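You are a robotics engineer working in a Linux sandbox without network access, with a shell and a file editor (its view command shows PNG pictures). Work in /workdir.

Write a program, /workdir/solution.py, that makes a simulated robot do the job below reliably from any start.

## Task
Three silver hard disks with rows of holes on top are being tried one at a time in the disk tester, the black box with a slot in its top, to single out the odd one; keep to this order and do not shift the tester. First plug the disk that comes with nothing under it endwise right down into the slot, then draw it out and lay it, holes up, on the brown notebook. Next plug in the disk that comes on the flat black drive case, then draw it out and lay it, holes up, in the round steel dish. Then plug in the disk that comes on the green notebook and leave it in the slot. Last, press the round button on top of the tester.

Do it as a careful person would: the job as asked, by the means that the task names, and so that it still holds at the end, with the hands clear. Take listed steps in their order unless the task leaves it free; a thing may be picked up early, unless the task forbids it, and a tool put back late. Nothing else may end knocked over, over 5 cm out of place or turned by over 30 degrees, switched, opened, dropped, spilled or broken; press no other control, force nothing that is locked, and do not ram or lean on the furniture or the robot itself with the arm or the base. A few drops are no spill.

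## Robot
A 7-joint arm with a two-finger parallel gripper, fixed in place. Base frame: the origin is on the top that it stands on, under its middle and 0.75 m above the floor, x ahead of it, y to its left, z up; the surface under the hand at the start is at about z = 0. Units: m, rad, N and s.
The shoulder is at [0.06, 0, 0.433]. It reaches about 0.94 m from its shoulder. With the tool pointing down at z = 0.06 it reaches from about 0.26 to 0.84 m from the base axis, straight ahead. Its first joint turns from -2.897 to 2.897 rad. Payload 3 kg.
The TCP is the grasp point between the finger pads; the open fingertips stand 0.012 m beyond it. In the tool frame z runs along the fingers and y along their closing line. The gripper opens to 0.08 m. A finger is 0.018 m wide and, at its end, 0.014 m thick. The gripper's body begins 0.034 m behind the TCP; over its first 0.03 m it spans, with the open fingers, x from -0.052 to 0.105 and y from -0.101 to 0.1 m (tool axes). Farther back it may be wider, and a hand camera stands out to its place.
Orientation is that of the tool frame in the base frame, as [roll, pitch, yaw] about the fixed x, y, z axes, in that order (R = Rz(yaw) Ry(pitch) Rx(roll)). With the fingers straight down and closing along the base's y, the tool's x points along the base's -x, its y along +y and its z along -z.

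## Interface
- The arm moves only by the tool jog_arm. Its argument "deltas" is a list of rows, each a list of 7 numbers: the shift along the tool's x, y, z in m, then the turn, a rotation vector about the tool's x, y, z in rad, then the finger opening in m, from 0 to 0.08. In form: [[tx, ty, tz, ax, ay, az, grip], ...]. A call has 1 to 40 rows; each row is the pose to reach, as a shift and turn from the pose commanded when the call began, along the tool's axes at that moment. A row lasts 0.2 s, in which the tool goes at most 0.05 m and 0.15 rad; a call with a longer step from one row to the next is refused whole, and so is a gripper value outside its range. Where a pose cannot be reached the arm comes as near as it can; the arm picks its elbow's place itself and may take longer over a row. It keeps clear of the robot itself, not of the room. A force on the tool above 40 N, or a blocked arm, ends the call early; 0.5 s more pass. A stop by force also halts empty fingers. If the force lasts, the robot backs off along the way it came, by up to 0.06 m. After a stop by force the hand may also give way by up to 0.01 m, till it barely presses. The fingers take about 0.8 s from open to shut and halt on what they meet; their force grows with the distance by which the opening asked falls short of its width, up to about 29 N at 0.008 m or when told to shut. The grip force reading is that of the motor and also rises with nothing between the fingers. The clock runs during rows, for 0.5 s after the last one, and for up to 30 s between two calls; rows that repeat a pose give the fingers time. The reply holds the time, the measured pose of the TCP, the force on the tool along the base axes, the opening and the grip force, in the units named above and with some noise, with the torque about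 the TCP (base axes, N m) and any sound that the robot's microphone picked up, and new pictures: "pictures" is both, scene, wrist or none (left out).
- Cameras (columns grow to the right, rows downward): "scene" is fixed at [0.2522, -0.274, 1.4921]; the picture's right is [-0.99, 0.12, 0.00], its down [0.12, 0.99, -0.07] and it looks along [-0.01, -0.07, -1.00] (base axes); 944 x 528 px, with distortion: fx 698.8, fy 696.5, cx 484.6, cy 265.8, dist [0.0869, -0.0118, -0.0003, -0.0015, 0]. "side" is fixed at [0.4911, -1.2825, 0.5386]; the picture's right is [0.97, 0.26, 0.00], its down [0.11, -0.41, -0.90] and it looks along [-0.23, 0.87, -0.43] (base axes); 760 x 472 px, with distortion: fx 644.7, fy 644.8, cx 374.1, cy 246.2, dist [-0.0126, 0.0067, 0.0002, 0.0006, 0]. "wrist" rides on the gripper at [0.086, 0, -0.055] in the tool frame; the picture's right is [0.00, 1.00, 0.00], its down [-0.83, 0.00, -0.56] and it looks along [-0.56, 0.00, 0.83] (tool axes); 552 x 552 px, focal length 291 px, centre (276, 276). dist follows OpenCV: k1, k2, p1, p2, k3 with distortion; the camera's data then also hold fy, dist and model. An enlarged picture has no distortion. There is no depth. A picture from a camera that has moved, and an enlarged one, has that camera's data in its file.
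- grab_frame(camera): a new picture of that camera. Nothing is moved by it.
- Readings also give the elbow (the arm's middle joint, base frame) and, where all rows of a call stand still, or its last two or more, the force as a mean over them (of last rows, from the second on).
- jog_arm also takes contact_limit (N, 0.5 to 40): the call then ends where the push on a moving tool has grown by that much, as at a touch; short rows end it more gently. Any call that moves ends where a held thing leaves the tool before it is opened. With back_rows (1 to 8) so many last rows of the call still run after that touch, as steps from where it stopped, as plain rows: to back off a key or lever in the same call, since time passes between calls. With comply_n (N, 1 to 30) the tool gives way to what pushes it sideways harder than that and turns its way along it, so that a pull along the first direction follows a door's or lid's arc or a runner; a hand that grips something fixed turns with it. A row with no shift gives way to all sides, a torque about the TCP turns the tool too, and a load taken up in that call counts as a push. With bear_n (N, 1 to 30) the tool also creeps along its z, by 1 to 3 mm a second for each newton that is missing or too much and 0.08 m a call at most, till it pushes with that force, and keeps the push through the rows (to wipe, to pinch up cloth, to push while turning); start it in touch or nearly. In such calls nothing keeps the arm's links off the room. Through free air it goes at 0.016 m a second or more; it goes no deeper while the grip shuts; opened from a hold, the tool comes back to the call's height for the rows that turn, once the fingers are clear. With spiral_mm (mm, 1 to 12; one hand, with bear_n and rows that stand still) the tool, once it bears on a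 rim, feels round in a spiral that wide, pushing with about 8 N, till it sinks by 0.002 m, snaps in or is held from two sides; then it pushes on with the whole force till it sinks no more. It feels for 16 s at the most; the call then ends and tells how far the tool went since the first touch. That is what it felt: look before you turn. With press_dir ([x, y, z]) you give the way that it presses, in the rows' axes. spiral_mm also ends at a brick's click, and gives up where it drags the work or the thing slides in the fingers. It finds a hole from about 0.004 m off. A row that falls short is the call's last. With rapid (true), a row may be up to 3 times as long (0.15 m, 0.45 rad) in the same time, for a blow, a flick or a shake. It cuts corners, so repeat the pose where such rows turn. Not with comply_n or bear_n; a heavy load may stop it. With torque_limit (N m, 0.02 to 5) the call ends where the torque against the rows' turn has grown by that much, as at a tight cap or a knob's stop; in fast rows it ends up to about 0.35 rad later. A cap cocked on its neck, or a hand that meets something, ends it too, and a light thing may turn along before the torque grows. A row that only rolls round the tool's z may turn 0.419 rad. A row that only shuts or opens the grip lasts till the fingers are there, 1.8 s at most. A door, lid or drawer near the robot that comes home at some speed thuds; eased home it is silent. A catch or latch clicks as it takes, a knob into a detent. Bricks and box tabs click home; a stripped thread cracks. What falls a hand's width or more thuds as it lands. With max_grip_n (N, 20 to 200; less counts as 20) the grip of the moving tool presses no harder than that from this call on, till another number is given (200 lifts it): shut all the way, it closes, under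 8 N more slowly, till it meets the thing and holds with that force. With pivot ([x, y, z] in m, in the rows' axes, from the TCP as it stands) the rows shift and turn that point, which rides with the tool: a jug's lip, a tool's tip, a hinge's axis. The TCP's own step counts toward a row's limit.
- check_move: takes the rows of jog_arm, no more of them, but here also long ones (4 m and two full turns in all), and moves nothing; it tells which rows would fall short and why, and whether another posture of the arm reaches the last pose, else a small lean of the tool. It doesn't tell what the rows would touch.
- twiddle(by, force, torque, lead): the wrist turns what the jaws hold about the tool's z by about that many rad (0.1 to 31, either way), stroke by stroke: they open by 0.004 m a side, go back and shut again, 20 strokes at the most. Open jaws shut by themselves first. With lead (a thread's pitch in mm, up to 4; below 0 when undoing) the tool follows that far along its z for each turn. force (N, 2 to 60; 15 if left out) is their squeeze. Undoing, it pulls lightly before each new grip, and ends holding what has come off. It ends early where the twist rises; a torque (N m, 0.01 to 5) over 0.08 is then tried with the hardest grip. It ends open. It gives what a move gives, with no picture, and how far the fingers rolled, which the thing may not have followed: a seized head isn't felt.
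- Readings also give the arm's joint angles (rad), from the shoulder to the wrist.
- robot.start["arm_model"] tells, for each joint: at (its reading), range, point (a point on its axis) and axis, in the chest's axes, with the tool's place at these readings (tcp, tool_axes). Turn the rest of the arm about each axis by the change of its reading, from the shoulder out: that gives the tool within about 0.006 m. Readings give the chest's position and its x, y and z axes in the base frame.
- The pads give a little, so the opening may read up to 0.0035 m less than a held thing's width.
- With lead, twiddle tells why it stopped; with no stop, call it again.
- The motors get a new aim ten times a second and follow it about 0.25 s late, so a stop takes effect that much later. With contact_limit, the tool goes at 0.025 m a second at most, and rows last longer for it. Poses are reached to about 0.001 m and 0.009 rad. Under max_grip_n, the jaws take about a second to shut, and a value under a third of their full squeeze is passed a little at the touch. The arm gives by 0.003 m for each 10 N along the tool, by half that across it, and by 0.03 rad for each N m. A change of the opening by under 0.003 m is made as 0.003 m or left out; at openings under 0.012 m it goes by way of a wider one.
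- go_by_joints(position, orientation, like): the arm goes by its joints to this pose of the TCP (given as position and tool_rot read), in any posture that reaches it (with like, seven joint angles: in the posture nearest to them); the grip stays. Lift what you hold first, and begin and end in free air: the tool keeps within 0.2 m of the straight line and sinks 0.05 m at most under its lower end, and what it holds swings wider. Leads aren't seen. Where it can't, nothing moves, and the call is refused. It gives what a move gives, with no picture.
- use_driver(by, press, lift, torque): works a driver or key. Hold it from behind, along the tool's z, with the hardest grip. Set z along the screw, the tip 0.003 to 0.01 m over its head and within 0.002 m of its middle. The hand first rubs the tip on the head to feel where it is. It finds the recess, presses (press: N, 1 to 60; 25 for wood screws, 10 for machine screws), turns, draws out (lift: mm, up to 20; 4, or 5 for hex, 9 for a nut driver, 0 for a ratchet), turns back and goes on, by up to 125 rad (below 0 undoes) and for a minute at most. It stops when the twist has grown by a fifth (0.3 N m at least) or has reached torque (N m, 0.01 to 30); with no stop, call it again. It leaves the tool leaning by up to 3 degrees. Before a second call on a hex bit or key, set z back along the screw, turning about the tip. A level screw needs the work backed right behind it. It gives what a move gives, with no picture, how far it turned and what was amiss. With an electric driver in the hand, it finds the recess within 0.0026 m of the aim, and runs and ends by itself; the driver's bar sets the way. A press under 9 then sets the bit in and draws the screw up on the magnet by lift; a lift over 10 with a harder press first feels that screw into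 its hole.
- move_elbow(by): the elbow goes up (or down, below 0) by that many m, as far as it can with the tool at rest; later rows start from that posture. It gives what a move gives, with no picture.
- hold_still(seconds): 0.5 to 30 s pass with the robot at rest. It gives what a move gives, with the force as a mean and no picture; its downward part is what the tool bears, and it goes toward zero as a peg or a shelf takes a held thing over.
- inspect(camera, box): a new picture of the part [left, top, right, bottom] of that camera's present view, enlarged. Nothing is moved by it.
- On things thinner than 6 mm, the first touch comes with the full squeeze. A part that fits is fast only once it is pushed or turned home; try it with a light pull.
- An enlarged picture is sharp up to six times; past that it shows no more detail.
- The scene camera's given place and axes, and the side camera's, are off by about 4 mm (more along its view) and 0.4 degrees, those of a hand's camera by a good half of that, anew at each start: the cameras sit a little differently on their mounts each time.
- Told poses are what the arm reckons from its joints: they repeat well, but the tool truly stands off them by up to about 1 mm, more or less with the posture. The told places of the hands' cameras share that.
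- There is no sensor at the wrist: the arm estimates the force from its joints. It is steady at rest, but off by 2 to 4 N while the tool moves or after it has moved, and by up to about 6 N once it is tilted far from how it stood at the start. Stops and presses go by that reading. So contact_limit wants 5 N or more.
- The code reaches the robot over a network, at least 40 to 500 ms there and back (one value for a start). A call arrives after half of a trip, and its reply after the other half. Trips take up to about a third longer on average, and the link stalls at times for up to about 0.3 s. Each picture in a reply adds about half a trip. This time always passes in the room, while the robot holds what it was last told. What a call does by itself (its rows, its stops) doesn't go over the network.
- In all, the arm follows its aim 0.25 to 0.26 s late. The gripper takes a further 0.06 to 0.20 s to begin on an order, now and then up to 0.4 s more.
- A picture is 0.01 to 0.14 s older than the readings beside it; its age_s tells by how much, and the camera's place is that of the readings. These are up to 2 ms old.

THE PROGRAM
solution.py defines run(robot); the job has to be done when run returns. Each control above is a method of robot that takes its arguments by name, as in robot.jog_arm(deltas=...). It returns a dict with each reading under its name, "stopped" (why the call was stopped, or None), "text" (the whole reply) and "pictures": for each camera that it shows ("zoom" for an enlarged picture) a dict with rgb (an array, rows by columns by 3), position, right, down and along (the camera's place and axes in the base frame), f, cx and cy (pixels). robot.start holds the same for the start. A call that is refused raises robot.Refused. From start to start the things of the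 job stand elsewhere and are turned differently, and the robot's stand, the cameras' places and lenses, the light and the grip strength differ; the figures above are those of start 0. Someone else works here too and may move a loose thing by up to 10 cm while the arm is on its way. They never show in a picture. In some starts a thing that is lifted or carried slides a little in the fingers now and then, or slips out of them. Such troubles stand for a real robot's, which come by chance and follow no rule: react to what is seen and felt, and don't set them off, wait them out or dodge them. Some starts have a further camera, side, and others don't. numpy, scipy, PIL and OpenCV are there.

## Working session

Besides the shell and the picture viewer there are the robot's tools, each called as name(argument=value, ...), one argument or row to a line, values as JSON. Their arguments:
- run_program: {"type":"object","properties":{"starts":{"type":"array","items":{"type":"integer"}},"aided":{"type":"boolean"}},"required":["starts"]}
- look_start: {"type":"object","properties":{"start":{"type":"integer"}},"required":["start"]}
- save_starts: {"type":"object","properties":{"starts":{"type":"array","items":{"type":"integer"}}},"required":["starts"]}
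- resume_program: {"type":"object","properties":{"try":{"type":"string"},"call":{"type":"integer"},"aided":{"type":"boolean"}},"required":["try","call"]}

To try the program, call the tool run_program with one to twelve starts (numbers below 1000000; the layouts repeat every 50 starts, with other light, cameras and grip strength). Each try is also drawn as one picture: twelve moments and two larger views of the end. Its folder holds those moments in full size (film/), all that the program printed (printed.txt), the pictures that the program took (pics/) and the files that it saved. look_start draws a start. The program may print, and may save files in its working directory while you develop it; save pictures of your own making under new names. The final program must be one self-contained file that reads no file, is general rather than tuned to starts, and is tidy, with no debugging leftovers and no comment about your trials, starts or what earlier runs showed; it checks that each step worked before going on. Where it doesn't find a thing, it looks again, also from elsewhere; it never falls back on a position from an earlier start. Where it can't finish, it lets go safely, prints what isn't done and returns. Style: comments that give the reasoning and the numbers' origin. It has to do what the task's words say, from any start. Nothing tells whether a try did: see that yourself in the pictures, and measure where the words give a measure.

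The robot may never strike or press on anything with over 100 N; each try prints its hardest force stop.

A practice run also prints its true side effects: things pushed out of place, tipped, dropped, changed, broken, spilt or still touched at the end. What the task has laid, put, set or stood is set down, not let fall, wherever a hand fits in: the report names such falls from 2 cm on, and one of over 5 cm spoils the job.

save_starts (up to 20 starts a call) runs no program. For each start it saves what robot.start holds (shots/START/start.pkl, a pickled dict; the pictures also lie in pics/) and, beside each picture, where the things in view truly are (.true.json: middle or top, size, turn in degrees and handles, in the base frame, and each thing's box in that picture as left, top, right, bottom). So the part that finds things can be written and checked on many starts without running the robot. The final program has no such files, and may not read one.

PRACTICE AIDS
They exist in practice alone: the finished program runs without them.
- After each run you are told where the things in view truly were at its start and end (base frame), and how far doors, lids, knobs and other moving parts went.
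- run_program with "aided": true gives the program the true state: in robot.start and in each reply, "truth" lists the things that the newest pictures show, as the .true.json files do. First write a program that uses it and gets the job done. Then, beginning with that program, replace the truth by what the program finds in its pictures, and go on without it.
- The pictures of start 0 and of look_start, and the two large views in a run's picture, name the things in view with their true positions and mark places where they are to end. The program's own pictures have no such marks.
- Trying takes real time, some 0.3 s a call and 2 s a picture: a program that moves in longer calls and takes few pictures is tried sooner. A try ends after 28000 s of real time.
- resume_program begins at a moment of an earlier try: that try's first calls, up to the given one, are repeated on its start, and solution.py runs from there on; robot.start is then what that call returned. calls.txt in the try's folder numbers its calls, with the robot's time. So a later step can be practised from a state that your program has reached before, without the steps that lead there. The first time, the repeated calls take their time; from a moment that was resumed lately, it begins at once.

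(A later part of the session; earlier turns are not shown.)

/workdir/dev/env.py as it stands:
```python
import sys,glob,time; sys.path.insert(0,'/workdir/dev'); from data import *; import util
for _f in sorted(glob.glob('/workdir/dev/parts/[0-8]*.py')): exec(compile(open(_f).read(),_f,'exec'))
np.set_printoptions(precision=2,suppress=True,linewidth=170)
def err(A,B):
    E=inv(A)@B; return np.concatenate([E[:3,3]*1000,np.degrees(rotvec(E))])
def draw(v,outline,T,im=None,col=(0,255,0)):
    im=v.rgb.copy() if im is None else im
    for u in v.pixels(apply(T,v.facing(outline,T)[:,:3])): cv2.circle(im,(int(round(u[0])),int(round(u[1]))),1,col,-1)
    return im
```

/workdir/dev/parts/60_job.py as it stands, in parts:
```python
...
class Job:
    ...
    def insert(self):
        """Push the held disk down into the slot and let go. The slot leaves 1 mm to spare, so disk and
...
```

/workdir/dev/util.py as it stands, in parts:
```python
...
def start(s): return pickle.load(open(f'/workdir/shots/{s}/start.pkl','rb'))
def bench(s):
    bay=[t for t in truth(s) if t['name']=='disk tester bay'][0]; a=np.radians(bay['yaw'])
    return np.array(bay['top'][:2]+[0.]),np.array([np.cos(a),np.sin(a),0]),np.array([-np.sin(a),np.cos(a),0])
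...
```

```bash
cd /workdir/dev; cat parts/40_view.py; cat t_reach.py; cat mock.py
```

```text
# ---------------------------------------------------------------- seeing

class View:
    """One picture and its camera; finds outlines in it."""

    def __init__(self, picture, mount=np.eye(4)):
        self.told = axes(np.array(picture["right"]), picture["along"], picture["position"])
        self.camera = self.told @ mount
        self.focal = np.array([picture["f"], picture.get("fy", picture["f"])])
        self.centre = np.array([picture["cx"], picture["cy"]]) - 0.5
        self.lens = picture.get("dist")
        self.rgb = picture["rgb"]
        self.free = np.ones(self.rgb.shape[:2], np.uint8)
        # On a log scale an edge is equally strong in light and in shade; the 12 tames the grain in black.
        self.light = np.log(self.rgb.astype(np.float32) + 12)
        self.slope_x, self.slope_y = self.slopes(self.light, 1.0)
        self.grain = self.directions(self.slope_x, self.slope_y)

    @staticmethod
    def slopes(image, blur):
        image = cv2.GaussianBlur(image, (0, 0), blur)
        return cv2.Sobel(image, cv2.CV_32F, 1, 0) / 8, cv2.Sobel(image, cv2.CV_32F, 0, 1) / 8

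    @staticmethod
    def directions(slope_x, slope_y):
        """The edge normal at twice its angle, so that its sign drops out; of length 1 at any clear edge."""
        doubled = ((slope_x + 1j * slope_y) ** 2).mean(2)
        return doubled / ((slope_x ** 2 + slope_y ** 2).mean(2) + 0.025 ** 2)

    def pixels(self, points):
        local = (points - self.camera[:3, 3]) @ self.camera[:3, :3]
        depth = np.maximum(local[..., 2], 1e-3)
        x, y = local[..., 0] / depth, local[..., 1] / depth
        if self.lens is not None:
            k1, k2, p1, p2, k3 = self.lens
            r2 = np.minimum(x * x + y * y, 1.5)  # farther out the polynomial would fold back into the picture
            gain = 1 + k1 * r2 + k2 * r2 ** 2 + k3 * r2 ** 3
            x, y = (x * gain + 2 * p1 * x * y + p2 * (r2 + 2 * x * x), y * gain + p1 * (r2 + 2 * y * y) + 2 * p2 * x * y)
        return np.clip(np.stack([x, y], -1) * self.focal + self.centre, -2e4, 2e4)

    @staticmethod
    def sample(image, pixels):
        pixels = np.atleast_2d(pixels).astype(np.float32)
        return cv2.remap(image, pixels if pixels.ndim == 3 else pixels[None], None, cv2.INTER_LINEAR)

    def hide(self, T, *boxes):
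        """Leave out the part of the picture that is covered by the hull of boxes (low, high) in the frame T."""
        corners = apply(T, np.vstack([box_points(*box, step=1) for box in boxes]))
        cv2.fillConvexPoly(self.free, cv2.convexHull(self.pixels(corners).astype(np.int32)), 0)

    def shows(self, pixels):
        """Which of the pixels lie in the picture and are not hidden."""
        return self.sample(self.free, pixels)[0] > 0

    def scale(self, point):
        """Pixels per metre at a point."""
        return self.focal[0] / max((point - self.camera[:3, 3]) @ self.camera[:3, 2], 0.02)

    def ahead(self):
        """The point of the bench in the middle of the picture."""
        return self.camera[:3, 3] - self.camera[:3, 2] * self.camera[2, 3] / min(self.camera[2, 2], -0.5)

    def facing(self, outline, T, floor=-1.0):
        """The samples above floor whose face is turned toward the camera."""
        points = apply(T, outline[:, :3])
        sight = self.camera[:3, 3] - points
        cosine = (sight * (outline[:, 6:9] @ T[:3, :3].T)).sum(1) / np.linalg.norm(sight, axis=1)
        return outline[(cosine > 0.07) & (points[:, 2] > floor)]

    def trace(self, outline, poses):
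        """Pixels and inward unit normals (as complex numbers) of the samples, for one pose or a stack."""
        R, p = poses[..., :3, :3].swapaxes(-1, -2), poses[..., None, :3, 3]
        pixels = self.pixels(outline[:, :3] @ R + p)
        ahead = self.pixels((outline[:, :3] + 1e-4 * outline[:, 3:6]) @ R + p) - pixels
        normal = ahead[..., 1] - 1j * ahead[..., 0]
        return pixels, normal / (np.abs(normal) + 1e-9)

    def edges(self, outline, T, reach):
        """For each sample the nearest strong edge across it: pixel, normal, offset, weight (0 to 1), in view."""
        pixels, normal = self.trace(outline, T)
        normal = np.column_stack([normal.real, normal.imag])
        offsets = np.arange(-int(2 * reach) - 1, int(2 * reach) + 2) / 2
        line = pixels[:, None] + offsets[:, None] * normal[:, None]
        gx, gy = self.sample(self.slope_x, line), self.sample(self.slope_y, line)
        across = gx * normal[:, :1, None] + gy * normal[:, 1:, None]
        along = gx * normal[:, 1:, None] - gy * normal[:, :1, None]
        strength = np.sqrt((across ** 2).mean(2))
        worth = np.maximum(strength - np.sqrt((along ** 2).mean(2)), 0)
        worth[across.mean(2) * outline[:, 9:] < 0] *= 0.3  # a mirroring face can invert the shade
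        before, here, after = strength[:, :-2], strength[:, 1:-1], strength[:, 2:]
        worth = worth[:, 1:-1] * ((here >= before) & (here > after))
        at = np.arange(len(outline)), (np.sqrt(worth) * np.exp(-0.7 * (offsets[1:-1] / reach) ** 2)).argmax(1)
        peak = (before - after)[at] / np.minimum((before - 2 * here + after)[at], -1e-9) / 4
        seen = self.shows(pixels)
        weight = seen * worth[at] ** 2 / (worth[at] ** 2 + 0.012 ** 2)
        return pixels, normal, offsets[1:-1][at[1]] + np.clip(peak, -0.5, 0.5), weight, seen

    def fit(self, outline, T, spread, floor=-1.0, start=None):
        """Pull an outline onto the edges near it. Gives (score, pose): the score is the share of the
        outline that then lies on an edge. spread: how far off T may be, along and about its own axes."""
        now = T if start is None else start
        spread, scale = np.array(spread), self.scale(T[:3, 3])
        for metres in (0.004, 0.003, 0.002, 0.0015, 0.001, 0.001, 0.0007):
            reach = max(metres * scale, 1.5 + metres * 400)
            part = self.facing(outline, now, floor)
            if len(part) < 20:
                return 0.0, T
            pixels, normal, offset, weight, seen = self.edges(part, now, reach)
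            weight = weight / (1 + (2 * offset / reach) ** 2) / (0.5 * reach) ** 2
            R = now[:3, :3].T
            points = part[:, :3] @ R + now[:3, 3]
            moves = [np.tile(a, (len(part), 1)) for a in R] + [np.cross(a, points - now[:3, 3]) for a in R]
            J = np.column_stack([((self.pixels(points + 1e-5 * m) - pixels) * normal).sum(1) / 1e-5 for m in moves])
            step = np.linalg.solve(J.T @ (weight[:, None] * J) + np.diag(spread ** -2.0),
                                   J.T @ (weight * offset) - twist(inv(T) @ now) / spread ** 2)
            now = now @ motion(step)
        tolerance = max(0.0007 * scale, 1.0)
        _, _, offset, weight, seen = self.edges(part, now, 1.5 * tolerance)
        # What is mostly hidden cannot earn a high score.
        return (weight * np.exp(-0.5 * (offset / tolerance) ** 2)).sum() / max(seen.sum(), 0.45 * len(part)), now

    def track(self, outline, T, spread, floor=-1.0, pivot=(0, 0, 0)):
        """Like fit, but from farther off: narrow a cloud of trial poses down, then fit the best of them."""
        random = np.random.default_rng(0)
        part = self.facing(outline, T, floor)
        starts, best = [T], np.zeros((1, 6))
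        for share, blur in ((1.0, 0.0015), (0.35, 0.001), (0.12, 0.0006)) if len(part) else ():
            trials = best[random.integers(len(best), size=1500)] + share * np.array(spread) * random.normal(size=(1500, 6))
            poses = np.tile(np.eye(4), (len(trials), 1, 1))
            poses[:, :3, :3] = Rotation.from_rotvec(trials[:, 3:]).as_matrix()
            poses[:, :3, 3] = trials[:, :3] + pivot - poses[:, :3, :3] @ pivot
            poses = T @ poses
            grain = np.dstack([self.grain.real, self.grain.imag]) * self.free[..., None]
            pixels, normal = self.trace(part, poses)
            found = self.sample(cv2.GaussianBlur(grain, (0, 0), max(blur * self.scale(T[:3, 3]), 0.7)), pixels)
            order = np.argsort(-((found[..., 0] - 1j * found[..., 1]) * normal ** 2).real.sum(1))
            best = trials[order[:25]]
            starts.append(poses[order[0]])
        return max((self.fit(outline, T, spread, floor, start) for start in starts), key=lambda found: found[0])

    def rectified(self, image, middle, half, cell):
        """The image as it would look from straight above if all lay in the level plane through middle."""
        ticks = np.arange(-half, half, cell)
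        grid = middle + ticks[None, :, None] * X + ticks[:, None, None] * Y
        return self.sample(image, self.pixels(grid)), grid

    def search(self, outline, rest, middle, half, count, turns=48):
        """Likely poses of a thing that rests as rest says, turned any way, within half of middle.
        The edge directions in the plane of its top are correlated with those of its outline."""
        cell = 0.002
        points, tangents = apply(rest, outline[:, :3]), outline[:, 3:6] @ rest[:3, :3].T
        upward = (outline[:, 6:9] @ rest[2, :3]) > 0.9
        height = np.median(points[upward, 2])
        top = upward & (np.abs(points[:, 2] - height) < 0.011)
        points, inward = points[top, 0] + 1j * points[top, 1], 1j * (tangents[top, 0] + 1j * tangents[top, 1])
        middle = middle + height * Z
        smooth = cv2.GaussianBlur(self.light, (0, 0), max(0.4 * cell * self.scale(middle), 0.3))
        flat, grid = self.rectified(smooth, middle, half + 0.08, cell)
        valid = cv2.erode(self.rectified(self.free, middle, half + 0.08, cell)[0], np.ones((7, 7), np.uint8))
        gx, gy = self.slopes(flat, 0.6)
        signed = (gx + 1j * gy).mean(2)
        size = (fft.next_fast_len(len(grid)),) * 2
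        spectra = [fft.fft2(valid * field, size) for field in (self.directions(gx, gy), signed / (np.abs(signed) + 0.03))]
        best, best_yaw = np.full(size, -np.inf), np.zeros(size)
        for yaw in np.arange(turns) * 2 * np.pi / turns:
            at, normal = points * np.exp(1j * yaw) / cell, inward * np.exp(1j * yaw)
            product = 0
            for spectrum, values in zip(spectra, (normal ** 2, normal * outline[top, 9])):
                stamp = np.zeros(size, np.complex64)
                np.add.at(stamp, (np.round(at.imag).astype(int), np.round(at.real).astype(int)), values)
                product = product + spectrum * fft.fft2(stamp).conj()
            score = cv2.GaussianBlur(fft.ifft2(product).real, (0, 0), 0.6)
            best_yaw[score > best] = yaw
            best = np.maximum(best, score)
        best = best[:len(grid), :len(grid)]
        best[np.abs(grid - middle).max(2) > half] = -np.inf
        poses = []
        for _ in range(count):
            i, j = np.unravel_index(best.argmax(), best.shape)
            poses.append(level(*grid[i, j] - height * Z, best_yaw[i, j]) @ rest)
            best[np.linalg.norm(grid - grid[i, j], axis=2) < 0.03] = -np.inf
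        return poses

    def quadrilaterals(self):
        """Corners of the four-sided patches that are brighter than their surround, and of four-sided
        groups of dark dots, each with the rectangles of a disk that it could be."""
        grey, found = cv2.GaussianBlur(self.light.mean(2), (0, 0), 0.6), []
        for threshold in np.arange(grey.min(), grey.max(), 0.08):
            contours, tree = cv2.findContours((grey > threshold).astype(np.uint8), cv2.RETR_CCOMP, cv2.CHAIN_APPROX_NONE)
            for k, contour in enumerate(contours):
                area = cv2.contourArea(contour)
                if area < 300 or tree[0, k, 3] >= 0:
                    continue
                shapes = [(contour, PATCHES)] if area > 0.8 * cv2.contourArea(cv2.convexHull(contour)) else []
                dots = [contours[i] for i in np.flatnonzero(tree[0, :, 3] == k) if len(contours[i]) > 5]
                if 10 <= len(dots) <= 20:
                    size = np.median([len(dot) for dot in dots])
                    shapes.append((np.array([dot.mean(0) for dot in dots if 0.55 < len(dot) / size < 1.8]), DOTS))
                for points, rectangles in shapes:
                    hull = cv2.convexHull(points.astype(np.float32), clockwise=True)
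                    corners = cv2.approxPolyDP(hull, 0.025 * cv2.arcLength(hull, True), True)[:, 0]
                    if len(corners) == 4 and all(np.linalg.norm(corners[:, None] - other, axis=2).min(1).max() > 3 for other, _ in found):
                        found.append((corners, rectangles))
        return found

    def leaning_disks(self):
        """Poses near the bench, in any attitude, in which a disk would show one of the quadrilaterals."""
        matrix = np.array([[self.focal[0], 0, self.centre[0]], [0, self.focal[1], self.centre[1]], [0, 0, 1]])
        poses = []
        for corners, rectangles in self.quadrilaterals():
            for face, half_x, half_y in rectangles:
                model = np.array([[-1, -1, 0], [1, -1, 0], [1, 1, 0], [-1, 1, 0]]) * [half_x, half_y, 0]
                for first in range(4):
                    _, turns, places, misses = cv2.solvePnPGeneric(
                        model, np.roll(corners, first, 0), matrix, None, flags=cv2.SOLVEPNP_IPPE)
                    for rotation, place, miss in zip(turns, places, misses):
                        if miss < 0.5 + 0.02 * np.ptp(corners, axis=0).max():
                            T = self.camera @ motion(np.append(place, rotation)) @ inv(face)
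                            if -0.03 < apply(T, box_points(*DISK_BOX, step=1))[:, 2].min() < 0.07:
                                poses.append(T)
        return poses

    def contrast(self, points, floor):
        """The mean slope of the picture at the points; not a number if few of them are in view above floor."""
        pixels = self.pixels(points)
        seen = self.shows(pixels) & (points[:, 2] > floor)
        slope = np.hypot(self.sample(self.slope_x, pixels), self.sample(self.slope_y, pixels))[0]
        return slope[seen].mean() + 1e-4 if seen.mean() > 0.3 else np.nan

    def squareness(self, T):
        """The cosine between a pose's z axis and its line of sight to the camera."""
        return unit(self.camera[:3, 3] - T[:3, 3]) @ T[:3, 2]

    def colour(self, points):
        """Median red, green and blue at those of the points that are in view; grey if none is."""
        pixels = self.pixels(points)
        colours = self.sample(self.rgb, pixels)[0][self.shows(pixels)]
        return np.median(colours, axis=0) + 5.0 if len(colours) else np.ones(3)


exec(open('/workdir/dev/env.py').read()); import types
def job(n):
    j=Job(types.SimpleNamespace(start=util.start(n))); o,ex,ey=util.bench(n); B=j.bench=j.tester.pose=axes(ex,Z,o)
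    g=lambda nm:[t for t in util.truth(n) if t['name']==nm][0]
    j.notebook.pose=level(*g('brown notebook')['centre'][:2],0,np.radians(g('brown notebook')['yaw'])); j.dish.pose=level(*g('steel parts dish')['centre'][:2],0,0)
    for d,x,h in zip(j.disks,(-.1,.05,.22),(0,.016,.007)):
        u=B@level(x,-.48,h,0); d.pose=u@HOLES_UP; j.supports.append((u,[-0.046,-0.071,-h],[0.046,0.061,0]))
    for t in j.things: t.lost=False
    j.touch=lambda path,*b:setattr(j,'path',path); j.arm.wipe=lambda *a:None
    return j
if __name__=='__main__':
  if sys.argv[1]=='spots':
    for n in range(0,30,2): j=job(n); print(n,[(apply(inv(j.bench),s[:3,3])[:2]*1000).round().tolist() for s in j.spots()],(apply(inv(j.bench),j.notebook.pose[:3,3])[:2]*1000).round())
  else:
    for k in range(int(sys.argv[1]),int(sys.argv[2])):
        r=np.random.default_rng(k); j=job(k%30); d=j.disks[0]
        while True:
            x,y=(-.1006,-.0126) if k==14 else (r.uniform(-.25,.25),r.uniform(-.17,.14)); d.pose=j.bench@level(x,y,0,np.pi+.02 if k==14 else r.uniform(0,6.28))@(HOLES_UP if k==14 or r.random()<.5 else HOLES_DOWN)
            if k==14 or gaps(apply(d.pose,box_points(*DISK_BOX,.01)),[b for b in j.room()]+j.loose(d))>0: break
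        t=time.time(); out=[]
        for _ in range(10):
            g=j.choose_grip(d,FLAT_GRIP)
            if g is not None: out.append('GRIP'); break
            try: d.pose=j.drag(d); out.append(((apply(inv(j.bench),d.pose[:3,3])[:2]*1000).round().tolist(),round(np.degrees(np.arccos(-j.path[1][2,2])))))
            except Trouble as e: out.append('NO'); break
        print(k,round(x*1000),round(y*1000),out,f'{time.time()-t:.0f}s',flush=True)
"""Kinematic stand-in for the robot with ideal perception: tests the job's logic and planning."""
import sys,os,glob; sys.path.insert(0,'/workdir/dev'); import util
os.makedirs('/tmp/mock',exist_ok=True); os.chdir('/tmp/mock')
for _f in sorted(glob.glob('/workdir/dev/parts/[0-8]*.py')): exec(compile(open(_f).read(),_f,'exec'))
CAM=axes(Y,[-0.56,0,0.83],[0.086,0,-0.055]); CORN=box_points([-.036,-.051,-.01],[.036,.051,0],1)
class World:
    class Refused(Exception): pass
    def __init__(s,n,seed=0,move=None,drop=None):
        s.rng=np.random.default_rng(seed); s.start=util.start(n); s.k=Planner(s.start); s.q=np.array(s.start['joint angles']); s.o=0.08; s.t=0; s.held=None; s.F=0; s.drop=drop; s.nheld=0
        s.T=pose(Rotation.from_euler('xyz',s.start['tool_rot']).as_matrix(),s.start['position'])
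        o,ex,ey=util.bench(n); s.B=axes(ex,Z,o); tr=util.truth(n); g=lambda nm:[t for t in tr if t['name']==nm]
        s.disks=[s.B@shift([x,-0.48,z]) for x,z in ((-.1,.01),(.05,.026),(.22,.017))]; s.tester=s.B.copy()
        s.nb=level(*g('brown notebook')[0]['centre'][:2],0,np.radians(g('brown notebook')[0]['yaw'])) if g('brown notebook') else s.B@level(-.19,-.33,0,1)
        s.dish=level(*g('steel parts dish')[0]['centre'][:2],0,0) if g('steel parts dish') else s.B@level(.2,0,0,0)
        s.sup=[D.copy() for D in s.disks]; s.mingap=1; s.move=move; s.events=[]
    def ground(s,p):
        P=shift(p)
        if beside(P,s.tester)<0.012: return 0.02
        if beside(P,s.dish)<0.03: return 0.022
        if beside(P,s.nb)<0.04: return 0.008
        for D in s.sup:
            if beside(P,D)<0.04: return D[2,3]-.01
        return 0
    def reply(s,stopped=None,text=''):
        s.t+=1.5
        return {'t':s.t,'position':s.T[:3,3].copy(),'tool_rot':Rotation.from_matrix(s.T[:3,:3]).as_euler('xyz'),'joint angles':s.q,'force':[0,0,s.F],'opening':s.o,'stopped':stopped,'text':text}
    def goto(s,T,like):
        Q,ok=s.k.inverse(T,like)
        if not ok[0]: return False
        s.q=Q[0]; s.T=T; gs=[s.k.clearance(s.q,[b])[0] for b in STAND+[(s.B,*b) for b in FURNITURE]]; s.mingap=min(s.mingap,*gs)
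        if min(gs)<0.006: _log('TIGHT',np.argmin(gs),round(min(gs)*1000),apply(inv(s.B),T[:3,3])*1000,s.q)
        if s.held is not None: s.disks[s.held]=T@s.H
        return True
    def dropped(s):
        if s.held is None or s.drop is None: return False
        s.nheld+=1
        if s.nheld!=s.drop: return False
        while True:
            c=s.disks[s.held][:3,3]+s.rng.normal(0,0.04,3); P=shift(c); b=apply(inv(s.B),c)
            if all(beside(P,D)>.13 for i,D in enumerate(s.disks) if i!=s.held) and beside(P,s.tester)>.11 and beside(P,s.dish)>.13 and b[1]>-.6: break
            s.disks[s.held][:2,3]+=s.rng.normal(0,0.01,2)
        up=s.rng.random()<.5; s.disks[s.held]=level(*c[:2],s.ground(c),s.rng.uniform(0,6.28))@(HOLES_UP if up else HOLES_DOWN); s.events.append(f'drop{s.held} {b[:2].round(2)} up={up}'); s.held=None; s.o=0; return True
    def jog_arm(s,deltas,contact_limit=None,**k):
        T0=s.T; g=deltas[-1][6]; text=''
        for row in deltas:
            T=T0@motion(np.array(row[:6])); dz=T[2,3]-s.T[2,3]; under=-1
            if s.held is not None: D=T@s.H; under=s.ground(D[:3,3])-apply(D,CORN)[:,2].min()
            elif s.o<0.01:
                tip=apply(T,[-0.009,0,0.012])
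                if np.linalg.norm((tip-apply(s.tester,BUTTON))[:2])<.008: under=0.056-tip[2]
                tip=apply(T,[[-0.009,0,0.012],[0.009,0,0.012]]); tip=tip[tip[:,2].argmin()]
                for i,D in enumerate(s.disks):
                    if beside(shift(tip),D)<0.02 and abs(D[2,2])>.9:
                        under=apply(D,CORN)[:,2].max()-tip[2]
                        if k.get('bear_n'):
                            D[:2,3]+=(T[:3,3]-s.T[:3,3])[:2]; under=-1
                            if row is deltas[-1]: s.events.append('drag')
            if under>0 and dz<-1e-5:
                s.goto(raised(T,under),s.q)
                if contact_limit: s.F=4; return s.reply('as much as was asked')
                s.F+=8; return s.reply(text='heard: click' if s.held is None and s.F>12 else '')
            if s.F>7 and 0<dz<.004: s.F-=8; return s.reply()
            if abs(dz)>1e-5: s.F=0
            if not s.goto(T,s.q): return s.reply('fell short')
        if g>0.07: s.held=None; s.o=0.08
        elif s.o>0.079:
            s.o=0
            for i,D in enumerate(s.disks):
                if box_gap(s.T[:3,3],D,*DISK_BOX)<0.012: s.held=i; s.H=inv(s.T)@D; s.o=0.0715
        return s.reply()
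    def go_by_joints(s,position,orientation,like):
        q0=s.q
        if not s.goto(pose(Rotation.from_euler('xyz',orientation).as_matrix(),position),like): raise s.Refused('unreachable')
        if s.move and s.held is None or s.move in('nb','dish','tester'):
            P={'nb':s.nb,'dish':s.dish,'tester':s.tester,'d0':s.disks[0],'d1':s.disks[1],'d2':s.disks[2]}[s.move]
            if beside(s.T,P)<0.15 and s.T[2,3]<.25:
                for _ in range(200):
                    a=s.rng.uniform(0,6.28); N=shift(s.rng.uniform(.05,.1)*np.array([np.cos(a),np.sin(a),0]))@P@turn(s.rng.normal(0,.2)*Z); b=apply(inv(s.B),N[:3,3])
                    if all(beside(N,O)>.14 for O in [s.nb,s.dish,s.tester,*s.disks] if O is not P) and -.58<b[1]<.04 and b[0]<.27 and np.hypot(*N[:2,3])>.27:
                        if s.move[0]=='d' and s.move!='dish': N[2,3]=0.01+s.ground(N[:3,3])
                        P[:]=N; s.events.append(f'move {s.move} {b[:2].round(2)}'); break
                s.move=None
        return s.reply('the held thing left the tool' if s.dropped() else None)
class Fake:
    def __init__(v,w,cam): v.w=w; v.cam=cam; v.camera=v.told=w.T@CAM if cam=='wrist' else axes(X,-Z,[.3,-.2,1.3])
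    def poses(v,o):
        Ps=v.w.disks if o is DISK else [v.w.tester if o is TESTER else v.w.nb if o is NOTEBOOK else v.w.dish]
        return [P.copy() for P in Ps if v.cam!='wrist' or (lambda c:max(abs(c[:2]))<.85*c[2])(apply(inv(v.camera),P[:3,3]))]
    def track(v,o,T,*a):
        for P in v.poses(o):
            if apart(P,T)[0]<.015 and (o is DISH or apart(P,T)[1]<.3): return 0.9,P
        return 0.2,T
    fit=track
    def squareness(v,T): return View.squareness(v,T)
    def contrast(v,p,f): return np.nan
    def ahead(v): return View.ahead(v)
    def hide(v,*a): pass
    def colour(v,p): return np.array([0,50.*(beside(shift(p.mean(0)),v.w.sup[2])<.02),0])
Eyes.view=lambda e,camera='wrist':Fake(W,camera)
Eyes.search=lambda e,t,v,cam,mid,half,taken=(),count=1:[(0.9,P,v) for P in v.poses(t.outline) if t.convincing(.9,P,v) and np.abs(P[:2,3]-mid[:2]).max()<half and all(beside(P,O)>.04 for O in taken)][:count]
exec(open('/workdir/dev/hook.py').read())
import io,contextlib
def one(n,**k):
    global W
    W=World(n,**k); t0=time.time(); out=io.StringIO(); _log('=====',n,k); _S['n']=0
    with contextlib.redirect_stdout(out): run(W)
    print(n,k,W.events,f'calls {_S["n"]} gap {W.mingap*1000:.0f} {time.time()-t0:.0f}s',out.getvalue().replace('\n',' ').replace('Trouble: ','')[:330],flush=True)
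if __name__=='__main__':
    mode=sys.argv[1]; _L=open(f'/tmp/mock/{mode}{sys.argv[2]}.txt','w')
    for n in range(int(sys.argv[2]),int(sys.argv[3])):
        r=np.random.default_rng(n)
        one(n%30,**({} if mode=='plain' else dict(seed=n,drop=int(r.integers(1,50))) if mode=='drop' else dict(seed=n,move=str(r.choice(['nb','dish','d0','d1','d2','tester'])))))
```

```bash
cd /workdir; cat dev/hook.py; ls runs | tail -20; sed -n 1,12p runs/039_start23/calls.txt | cut -c1-300
```

```text
# ======== development hook
import time, pickle, traceback
np.set_printoptions(precision=1, suppress=True, linewidth=200)
_L = open('log.txt', 'w'); _S = dict(n=0, t=0, truth=None, depth=0, pic=0)
def _log(*a):
    print(f"[{_S['n']:3d} {_S['t']:5.0f}]", ' ' * _S['depth'], *a, file=_L, flush=True)
_NAMES = {'Disk': 'spare disk', 'Tester': 'disk tester bay', 'Notebook': 'brown notebook', 'Dish': 'steel parts dish'}
def _err(thing, T):
    ts = [t for t in _S['truth'] or [] if t['name'] == _NAMES[type(thing).__name__]]
    if not ts: return ''
    c = apply(T, {'Disk': [0, -0.005, -0.005], 'Tester': [0, 0, 0.02], 'Notebook': [0, 0, 0.004], 'Dish': [0, 0, 0.021]}[type(thing).__name__])
    t = min(ts, key=lambda t: np.linalg.norm(t.get('centre', t.get('top')) - c)); e = (c - t.get('centre', t.get('top'))) * 1000
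    return f"err {e}" + (f" tilt {np.degrees(np.arccos(np.clip(T[2,2],-1,1))):.1f}/{t['tilt']}" if 'tilt' in t and isinstance(thing, Disk) else '') + (' <<<' if np.abs(e).max() > 4.5 else '')
_call = Arm.call
def _c(self, control, **k):
    _S['n'] += 1
    inner = self.robot
    class P:
        Refused = inner.Refused
        def __getattr__(s, name):
            def f(**kk):
                r = getattr(inner, name)(**kk); _S['t'] = r.get('t') or _S['t']
                if r.get('pictures'): _S['pic'] += 1
                if r.get('truth') and r.get('pictures'): _S['truth'] = r['truth']
                h = [l for l in r['text'].splitlines() if l.startswith('heard')]
                if h or (r.get('stopped') and 'as much as was asked' not in r['stopped']): _log('>>', name, r.get('stopped'), h)
                if name == 'go_by_joints' and self.holding and _S.get('job') and _S['job'].bench is not None: _S.setdefault('way', []).append(apply(inv(_S['job'].bench), r['position']))
                return r
            return f
    self.robot = P()
    try: return _call(self, control, **k)
    finally: self.robot = inner
Arm.call = _c
def _wrap(cls, name, after=None, quiet=False):
    f = getattr(cls, name)
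    def g(self, *a, **k):
        if not quiet: _log(name, *[x.name for x in a if isinstance(x, Thing)]); _S['depth'] += 1
        try:
            r = f(self, *a, **k)
            if after: after(self, r, *a, **k)
            return r
        except Trouble as e:
            if not getattr(e, 'told', 0): e.told = 1; _log('TROUBLE in', name, ':', e, 'pic', _S['pic'], 'scores', np.round(_S.get('sc', [])[-4:], 2).tolist())
            raise
        finally:
            if not quiet: _S['depth'] -= 1
    setattr(cls, name, g)
def _b(j, T): return (apply(inv(j.bench), T[:3, 3]) if j.bench is not None else T[:3, 3]) * 1000
_wrap(View, 'track', lambda v, r, *a, **k: _S.setdefault('sc', []).append(r[0]), True)
def _sc():
    s = _S.get('sc', []); _S['sc'] = []; return f'{s[0]:.2f}' + (f' max {max(s):.2f} n{len(s)}' if len(s) > 1 else '') if s else ''
def _look(j, v):
    if j.held:
        g = min((FLAT_GRIP, END_GRIP, BACK_GRIP), key=lambda g: apart(g, inv(j.in_hand))[1]); e = twist(j.in_hand @ g)
        _log('look pic', _S['pic'], _sc(), 'in hand', e[:3] * 1000, np.degrees(e[3:]), _err(j.held, j.held.pose))
_wrap(Job, 'look', _look, True)
_wrap(Job, 'sight', lambda j, r, t, v: _log('sight', t.name, 'pic', _S['pic'], _sc(), f'moved {r*1000:.1f}', 'at', _b(j, t.pose), _err(t, t.pose)), True)
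_wrap(Arm, 'wipe', lambda a, r, w, f: _log('wipe', w * 1000, a.push), True)
_wrap(Eyes, 'search', lambda e, r, t, v, cam, *a, **k: _log('search', t.name, cam, 'pic', _S['pic'], np.round(_S.pop('sc', []), 2).tolist()[-14:], '->', [(round(float(s), 2), (T[:3, 3] * 1000).round().tolist(), _err(t, T)) for s, T, _ in r]), True)
_wrap(Eyes, 'calibrate', lambda e, r, s: _log('mount', len(s), twist(e.mount)[:3] * 1000, np.round(np.degrees(twist(e.mount)[3:]), 2).tolist()), True)
_wrap(Arm, 'lower', lambda a, r, h, *x, **k: _log('lower', r, f'left {(a.tool[2,3]-h[2,3])*1000:.1f} F {a.push}'), True)
_wrap(Arm, 'bear', lambda a, r, f, free: _log('bear', f'z {a.tool[2,3]*1000:.1f} F {a.push} free {free} click {a.clicked}'), True)
def _tr(j, r, poses, *b):
    w = np.array(_S.pop('way', [[0, 0, 0]])) * 1000
    _log('travel', _b(j, j.arm.tool), 'q', j.arm.joints, f'gap {j.planner.clearance(j.arm.joints, j.room())[0]*1000:.0f}', f'carry Ymin {w[:,1].min():.0f} Xmax {w[:,0].max():.0f} zmax {w[:,2].max():.0f}' if j.held else '')
_wrap(Job, 'travel', _tr, True)
_wrap(Job, 'proud', lambda j, r, d: _log(f'proud {r*1000:.1f}'), True)
_wrap(Job, 'choose_grip', lambda j, r, *a: _log('grip', [i for i, g in enumerate([FLAT_GRIP, END_GRIP, BACK_GRIP] + ODD_GRIPS) if g is r]), True)
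for _n in 'survey calibrate register drag tip_over plug lay pick put_aside set_down insert press push_button recover find'.split(): _wrap(Job, _n)
_wrap(Job, 'lies_on', lambda j, r, d, t: _log('lies_on', r, f'{beside(d.pose,t.pose)*1000:.1f} z {(d.pose[2,3]-THICK-t.seat)*1000:.1f} lean {np.degrees(lean(d.pose,HOLES_UP)):.1f}'), True)
_init = Job.__init__
def _i(self, robot):
    _init(self, robot); _S['job'] = self
Job.__init__ = _i
_wrap(Job, 'visit', lambda j, r, o: r or _log('visit failed'), True)
034_start13
034_start14
035_start14
036_start14
037_start14
037_start15
037_start16
037_start17
037_start18
037_start19
038_start15
039_start20
039_start21
039_start22
039_start23
039_start24
039_start25
039_start26
039_start27
040_start23
1 0.1 s grab_frame
2 1.5 s inspect
3 1.8 s grab_frame
4 2.5 s inspect
5 2.8 s inspect
6 3.2 s inspect
7 3.5 s grab_frame
8 6.1 s go_by_joints
9 7.8 s go_by_joints
10 7.9 s grab_frame
11 8.6 s inspect
12 8.9 s grab_frame
```

```bash
cd /workdir; cat dev/rep.sh dev/ctx.sh dev/build.sh dev/mkresume.py dev/stress.py; grep -n "q=" runs/039_start23/log.txt | head -5 | cut -c1-250; sed -n 60,110p runs/039_start23/log.txt | cut -c1-220
```

```text
#!/bin/bash
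# rep.sh run-prefix : short report
cd /workdir; for d in runs/$1_start*; do echo "== $d"; grep -a -E "INJECT|wipe|tip_over|TROUBLE|<<<|passed its limit|blocked|thud|proud [2-9]|lies_on False [0-9]?[0-9]\.|grip \[([2-9]|[0-9][0-9])|moved ([0-9]{2,})" $d/log.txt | grep -a -v -E "search.*(scene|side) pic.*err \[[^]]*\][^<]*<<<" | sed -E 's/ +/ /g; s/; the commanded pose.*one//; s/the (first|second|third) disk/\1/g' | cut -c1-${2:-130} | head -${3:-25}; done
#!/bin/bash
# ctx.sh run pattern before after
grep -a -m${5:-1} -B$3 -A$4 -E "$2" /workdir/runs/$1/log.txt | sed -E 's/ +/ /g; s/; the commanded pose.*one//; s/the (first|second|third) disk/\1/g; s/q \[[^]]*\]//; s/(pic [0-9]+) \[[0-9., ]*(, [0-9.]+, [0-9.]+, [0-9.]+)\] ->/\1 [..\2]/' | cut -c1-${W:-150}
#!/bin/bash
# build.sh [extra files...]
cd /workdir; cat dev/parts/[0-8]*.py "$@" > solution.py; python3 -m py_compile solution.py && wc -l solution.py
"""mkresume.py RUN GRIP STEPS [disk]: builds solution.py to go on from just after a drop in that run."""
import sys,re,pickle,base64,subprocess; sys.path.insert(0,'/workdir/dev'); import util, numpy as np
run,grip,steps=sys.argv[1:4]; k=int(sys.argv[4]) if len(sys.argv)>4 else 0
n=int(run.split('start')[1])%50; st=util.start(n); o,ex,ey=util.bench(n)
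log=open(f'/workdir/runs/{run}/log.txt').read(); m=re.search(r'mount \d \[([^]]*)\] \[([^]]*)\]',log)
mount=[float(x)/1000 for x in m[1].split()]+[np.radians(float(x)) for x in m[2].split(',')]
def last(name):
    m=re.search(rf'search {name} .*-> \[\([\d.]+, \[([^]]*)\]',log); return [float(x)/1000 for x in m[1].split(',')]
nb=[t for t in util.truth(n) if t['name']=='brown notebook']
S=dict(st={a:(np.array(st[a]).tolist() if a!='arm_model' else {b:np.array(v).tolist() for b,v in st[a].items()}) for a in ('arm_model','chest axes','chest position','position','tool_rot')},cams=list(st['pictures']),o=o.tolist(),ex=ex.tolist(),mount=[float(x) for x in mount],nb=last('the brown notebook'),nbyaw=float(np.radians(nb[0]['yaw'])) if nb else 0,dish=last('the dish'))
open('/tmp/res.py','w').write(f'''
_RS = {S!r}
def run(robot):
    now = dict(robot.start); robot.start.update(_RS['st']); robot.start['pictures'] = dict.fromkeys(_RS['cams'])
    job = Job(robot); job.arm.note(now); B = job.bench = job.tester.pose = axes(np.array(_RS['ex']), Z, _RS['o'])
    job.eyes.mount = motion(np.array(_RS['mount'])); job.notebook.pose = level(*_RS['nb'][:2], 0, _RS['nbyaw']); job.dish.pose = level(*_RS['dish'][:2], 0, 0)
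    for d, x, h in zip(job.disks, (-.1, .05, .22), (0, .016, .007)):
        under = B @ level(x, -.48, h, 0); d.pose = under @ HOLES_UP
        job.supports.append((under, [-0.046, -0.071, -h], [0.046, 0.061, 0]))
    for t in job.things: t.lost = False
    {__import__('os').environ.get('PRE','pass')}
    d = job.disks[{k}]; d.pose, d.lost = job.arm.tool @ inv({grip}_GRIP), True
    job.recover()
    for s in {steps!r}.split(','):
        if not job.persist(*dict(plug=(job.plug, d), nb=(job.lay, d, job.notebook), dish=(job.lay, d, job.dish), get=(job.obtain, d, END_GRIP), nb1=(job.lay, job.disks[0], job.notebook), dish2=(job.lay, job.disks[1], job.dish), button=(job.push_button,))[s]): print('FAILED', s); break
    job.stand_clear()
''')
print(subprocess.run(['/workdir/dev/build.sh','dev/hook.py','/tmp/res.py'],capture_output=True,text=True))


# ======== stress test: let the disk go at random moments
_R = np.random.default_rng(int(time.time())); _S['fuse'] = None
_call2 = Arm.call
def _c2(self, control, **k):
    if not self.holding: _S['fuse'] = None
    elif control in ('jog_arm', 'go_by_joints'):
        if _S['fuse'] is None:
            end = apart(inv(_S['job'].in_hand), END_GRIP)[1] < 0.5
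            _S['fuse'] = int(_R.integers(1, 11 if end else 9)) if _R.random() < (P_END if end else P_FLAT) else 999
        _S['fuse'] -= 1
        if _S['fuse'] == 0:
            if control == 'jog_arm': k['deltas'] = k['deltas'][:1 + int(_R.integers(len(k['deltas'])))]
            _call2(self, control, **k); self.holding = False
            _call2(self, 'jog_arm', deltas=[[0.0] * 6 + [0.076]] * 2); _call2(self, 'jog_arm', deltas=[[0.0] * 6 + [0.076]] * 2)
            _log('INJECT at', _b(_S['job'], self.tool), control)
            raise Dropped('injected')
    return _call2(self, control, **k)
Arm.call = _c2
P_END, P_FLAT = 0.6, 0.25
def run(robot):
    job = Job(robot); d = job.disks[0]
    steps = [(job.survey,), (job.calibrate,), (job.register,)] + [(job.plug, d), (job.lay, d, job.notebook), (job.plug, d), (job.lay, d, job.dish)]
    for n, s in enumerate(steps):
        if not job.persist(*s): print('FAILED at step', n); break
    job.stand_clear()
[ 75   107]    travel [ -37.7 -542.3  181. ] q [-1.7  0.2 -0.   2.6  0.1  0.5 -2.9] gap 156 
[ 76   107]    sight the first disk pic 31 0.83 moved 3.0 at [-120.  -501.2   37.6] err [-0.4 -0.1 -0.3] tilt 90.9/90
[ 76   107]    tip_over the first disk
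[ 80   116]     travel [-159.3 -499.5  105.9] q [-0.4  0.6 -0.8  2.8  1.7  0.4 -2.9] gap 66 
[ 81   119]     lower False left -0.2 F 1.4
[ 82   123]     lower False left -0.5 F 0.1
[ 85   127]    sight the first disk pic 32 0.88 moved 7.3 at [ -83.1 -503.1    2.4] err [ 0.4 -0.   0.4] tilt 180.0/180
[ 85   127]    grip [2]
[ 90   136]    travel [ -83.7 -528.9   88.7] q [-1.8  0.5 -0.   2.5  1.1  0.7  0.2] gap 89 
[ 91   136]    sight the first disk pic 33 0.90 moved 0.6 at [ -83.1 -502.7    2. ] err [ 0.8 -0.   0. ] tilt 180.0/180
[ 93   138]    sight the first disk pic 34 0.92 moved 0.4 at [ -83.1 -503.     2. ] err [ 0.5 -0.   0. ] tilt 180.0/180
[ 95   142]    lower False left 0.1 F 4.3
[ 96   142]    sight the first disk pic 35 0.94 moved 0.2 at [ -83.2 -502.9    2. ] err [0.6 0.1 0. ] tilt 180.0/180
[ 99   145]    look pic 36 0.92 in hand [0.2 0.4 1. ] [ 0.2  0.1 -0.2] err [ 0.  -0.7 -1. ] tilt 179.8/180
[ 99   145]   put_aside
[105   157]    travel [ -39.8 -325.3  144.9] q [-1.4  0.6  0.   2.   0.5  1.3 -2.8] gap 73 carry Ymin -477 Xmax 9 zmax 159
[105   157]    set_down
[106   157]     look pic 37 0.85 in hand [-0.6 -0.7  0.5] [0.3 1.2 0. ] err [ 1.5  1.  -0.1] tilt 91.1/90
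[107   161]     lower False left -0.1 F 0.8
[108   163]     lower True left 8.4 F 2.2
[109   163]     look pic 38 0.81 in hand [-0.4 -1.   0.8] [0.3 0.9 0.1] err [1.7 0.2 0.1] tilt 89.8/89
[110   165]   pick the first disk
[110   165]    grip [1]
[116   176]    travel [ -47.  -321.4  152. ] q [-1.3  0.4 -0.   2.4  0.5  0.8  0.4] gap 146 
[117   176]    search the first disk wrist pic 39 [0.71, 0.62, 0.44, 0.45, 0.35, 0.34, 0.38, 0.37, 0.68, 0.69, 0.68, 0.65, 0.66, 0.71] -> []
[117   176]    sight the first disk pic 39  moved 0.9 at [ -53.3 -317.5   53. ] err [ 0.5 -1.3  0. ] tilt 90.0/90
[119   181]    sight the first disk pic 40 0.80 moved 0.6 at [ -53.6 -317.7   53. ] err [ 0.4 -1.1  0. ] tilt 90.0/90
[121   184]    lower False left 0.4 F 1.7
[122   184]    sight the first disk pic 41 0.86 moved 0.4 at [ -53.6 -318.    53. ] err [ 0.1 -1.   0. ] tilt 90.0/90
[125   188]    look pic 42 0.89 in hand [-0.4  0.5  1.1] [ 0.  -0.1  0.4] err [-0.  -0.4 -0.7] tilt 90.2/90
[125   188]   insert
[131   200]    travel [ -0.2 -83.8 156.2] q [-2.2  1.4  1.2  2.1 -1.5  0.6 -3.3] gap 48 carry Ymin -292 Xmax 21 zmax 189
[132   200]    look pic 43 0.91 in hand [-0.4  0.6  2.4] [-0.   0.2  0.1] err [-0.3 -0.8 -2.1] tilt 89.5/90
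[132   200]    sight the tester pic 43 0.86 moved 0.4 at [-0.2  0.2  0. ] err [ 0.7 -0.1 -2. ]
[134   201]    look pic 44 0.87 in hand [-0.9  0.3  2.3] [-0.1  0.4  0.1] err [-0.1  0.3 -2.3] tilt 90.0/90
[134   201]    sight the tester pic 44 0.85 moved 0.8 at [-0.3 -0.4  0. ] err [ 0.1 -0.1 -2. ]
[138   210]    lower True left 6.4 F 2.7
[146   218]    bear z 100.0 F 5.8 free 0.7 click False
[147   218]    look pic 45 0.87 in hand [-0.8  0.9  2. ] [-0.1 -0.3 -0.1] err [-0.5 -0.3 -2.2] tilt 89.7/90
[149   220]   sight the first disk pic 46 0.87 moved 0.7 at [ 2.1  4.9 70.7] err [-0.6 -0.5 -2.3] tilt 90.0/90
[149   220]   proud -0.3
[149   220]  lay the first disk the brown notebook
[149   220]   lies_on False 471.5 z 50.7 lean 90.0
[149   220]   pick the first disk
[149   220]    grip [1]
[150   220]    sight the first disk pic 47 0.86 moved 0.2 at [ 2.2  5.  70.8] err [-0.5 -0.6 -2.2] tilt 90.0/90
[153   226]    look pic 48 0.90 in hand [-0.5  0.5  2.2] [-0.1 -0.4  0.2] err [-0.1 -0.5 -2.5] tilt 90.2/91
[153   226]   put_aside
[154   226]    look pic 49 0.90 in hand [-0.5  0.5  2.1] [-0.1 -0.4  0.2] err [-0.1 -0.5 -2.5] tilt 90.2/91
[159   238]    >> go_by_joints the held thing left the tool; the commanded pose is now the measured one []
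[159   238]    TROUBLE in travel : the disk slipped out of the fingers pic 49 scores []
```

```bash
cd /workdir; grep -a -h -E "travel \[ *-?[0-9]\.[0-9]* +-?(8|9|7|2|3)[0-9]\.[0-9]* +1[45][0-9]" runs/03[79]_start*/log.txt | sed -E 's/ +/ /g' | sed -E 's/^\[[^]]*\]//; s/carry.*//' | sort -u | head -0
for d in runs/037_start1[4-9] runs/039_start2*; do echo == $d; grep -a -E "travel \[ *-?[0-9]\.[0-9]* +-[0-9][0-9]\.[0-9]* +1[345][0-9]" $d/log.txt | sed -E 's/ +/ /g; s/^\[[^]]*\]//; s/carry.*//; s/travel \[[^]]*\]//' | tr '\n' ';' ; echo; done; python3 -c "
import sys; sys.path.insert(0,'dev'); import util
m=util.start(0)['arm_model']; print(m['range'])
for n in range(30):
    o,ex,ey=util.bench(n); import numpy as np; print(n, o.round(3), round(np.degrees(np.arctan2(ex[1],ex[0]))), end=' | ')
"
```

```text
== runs/037_start14
  q [-1.2 1. 1. 2.3 -1.5 0.3 -3. ] gap 47 ;  q [-1.2 1. 1. 2.3 -1.5 0.3 -3. ] gap 48 ;  q [-1.2 1. 1. 2.3 -1.5 0.3 -3. ] gap 47 ;
== runs/037_start15
  q [-1.1 1. 0.9 2.2 -1.2 0.2 -3.3] gap 48 ;  q [-1.1 1. 0.9 2.2 -1.2 0.2 -3.3] gap 46 ;  q [-1.1 1. 0.9 2.2 -1.2 0.3 -3.3] gap 48 ;
== runs/037_start16
  q [-0.2 1. 0.9 2.1 -1.2 0.2 -3.2] gap 49 ;  q [-0.2 0.9 0.8 2.1 -1.1 0.2 -3.3] gap 48 ;  q [-0.2 0.9 0.8 2.1 -1.1 0.2 -3.3] gap 48 ;
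== runs/037_start17
  q [-2.2 1. 1. 2.3 -1.4 0.3 -3.3] gap 46 ;  q [-2.2 1.1 1. 2.3 -1.4 0.4 -3.3] gap 47 ;  q [-2.2 1.1 1. 2.3 -1.4 0.4 -3.3] gap 47 ;
== runs/037_start18
  q [-2. 1. 0.9 2.2 -1.3 0.3 -3.3] gap 48 ;  q [-2. 1. 0.9 2.2 -1.3 0.3 -3.3] gap 49 ;  q [-2. 1. 0.9 2.2 -1.3 0.3 -3.3] gap 48 ;
== runs/037_start19
  q [-1.1 1. 0.9 2.2 -1.2 0.2 -3.3] gap 47 ;  q [-1.2 1. 0.9 2.2 -1.2 0.3 -3.3] gap 46 ;  q [-1.1 1. 0.9 2.2 -1.2 0.3 -3.3] gap 46 ;
== runs/039_start20
  q [-1.2 1. 1. 2.3 -1.5 0.3 -3. ] gap 46 ;  q [-1.2 1. 1. 2.3 -1.5 0.3 -3. ] gap 46 ;  q [-1.2 1. 1. 2.3 -1.5 0.3 -3. ] gap 47 ;
== runs/039_start21
  q [-1.1 0.9 0.9 2.2 -1.2 0.2 -3.3] gap 47 ;  q [-1.1 1. 0.9 2.2 -1.2 0.2 -3.3] gap 48 ;  q [-1.1 0.9 0.9 2.2 -1.2 0.2 -3.3] gap 48 ;
== runs/039_start22
  q [-1.1 1. 0.9 2.2 -1.2 0.3 -3.3] gap 47 ;  q [-1.1 1. 0.9 2.2 -1.2 0.3 -3.3] gap 49 ;  q [-1.2 1. 0.9 2.2 -1.2 0.3 -3.3] gap 49 ;
== runs/039_start23
  q [-2.2 1.4 1.2 2.1 -1.5 0.6 -3.3] gap 48 ;  q [-1.5 0.7 0.6 2.2 0.4 0.1 1.7] gap 48 ;  q [-2.2 1.4 1.2 2.1 -1.5 0.6 -3.3] gap 48 ;
== runs/039_start24
  q [-0.1 0.9 0.8 2.1 -1.1 0.2 -3.3] gap 47 ;  q [-0.2 0.9 0.8 2.1 -1.1 0.2 -3.3] gap 46 ;  q [-0.1 0.9 0.8 2.1 -1.1 0.2 -3.3] gap 46 ;
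== runs/039_start25
  q [-0.2 0.9 0.8 2.1 -1.1 0.2 -3.3] gap 45 ;  q [-0.2 0.9 0.8 2.1 -1.1 0.2 -3.3] gap 48 ;  q [-0.2 0.9 0.8 2.1 -1.1 0.2 -3.3] gap 46 ;
== runs/039_start26
  q [-1.1 1. 0.9 2.2 -1.2 0.3 -3.3] gap 46 ;  q [-1.2 1. 0.9 2.2 -1.2 0.3 -3.3] gap 47 ;  q [-1.1 1. 0.9 2.2 -1.2 0.3 -3.3] gap 47 ;
== runs/039_start27
  q [-1.1 1. 0.9 2.2 -1.2 0.3 -3.3] gap 46 ;  q [-1.1 1. 0.9 2.2 -1.2 0.2 -3.3] gap 48 ;  q [-1.1 1. 0.9 2.2 -1.2 0.3 -3.3] gap 47 ;
[[-2.86234, 2.86234], [-1.72788, 1.72788], [-2.86234, 2.86234], [0.10472, 3.03687], [-2.86234, 2.86234], [-0.57596, 3.12414], [-3.64774, 2.07694]]
0 [ 0.53 -0.4   0.  ] -90 | 1 [0.693 0.057 0.   ] -45 | 2 [0.693 0.057 0.   ] -45 | 3 [0.693 0.057 0.   ] -45 | 4 [0.693 0.057 0.   ] -45 | 5 [0.693 0.057 0.   ] -45 | 6 [0.45 0.53 0.  ] 0 | 7 [0.45 0.53 0.  ] 0 | 8 [0.693 0.057 0.   ] -45 | 9 [0.622 0.057 0.   ] -45 | 10 [0.693 0.057 0.   ] -45 | 11 [0.693 0.057 0.   ] -45 | 12 [0.45 0.53 0.  ] 0 | 13 [0.45 0.53 0.  ] 0 | 14 [0.658 0.092 0.   ] -45 | 15 [0.693 0.057 0.   ] -45 | 16 [0.45 0.53 0.  ] 0 | 17 [ 0.48 -0.4   0.  ] -90 | 18 [ 0.53 -0.4   0.  ] -90 | 19 [0.693 0.057 0.   ] -45 | 20 [0.658 0.092 0.   ] -45 | 21 [0.693 0.057 0.   ] -45 | 22 [0.693 0.057 0.   ] -45 | 23 [ 0.53 -0.45  0.  ] -90 | 24 [0.45 0.53 0.  ] 0 | 25 [0.45 0.53 0.  ] 0 | 26 [0.693 0.057 0.   ] -45 | 27 [0.693 0.057 0.   ] -45 | 28 [0.693 0.057 0.   ] -45 | 29 [0.622 0.057 0.   ] -45 | 
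```

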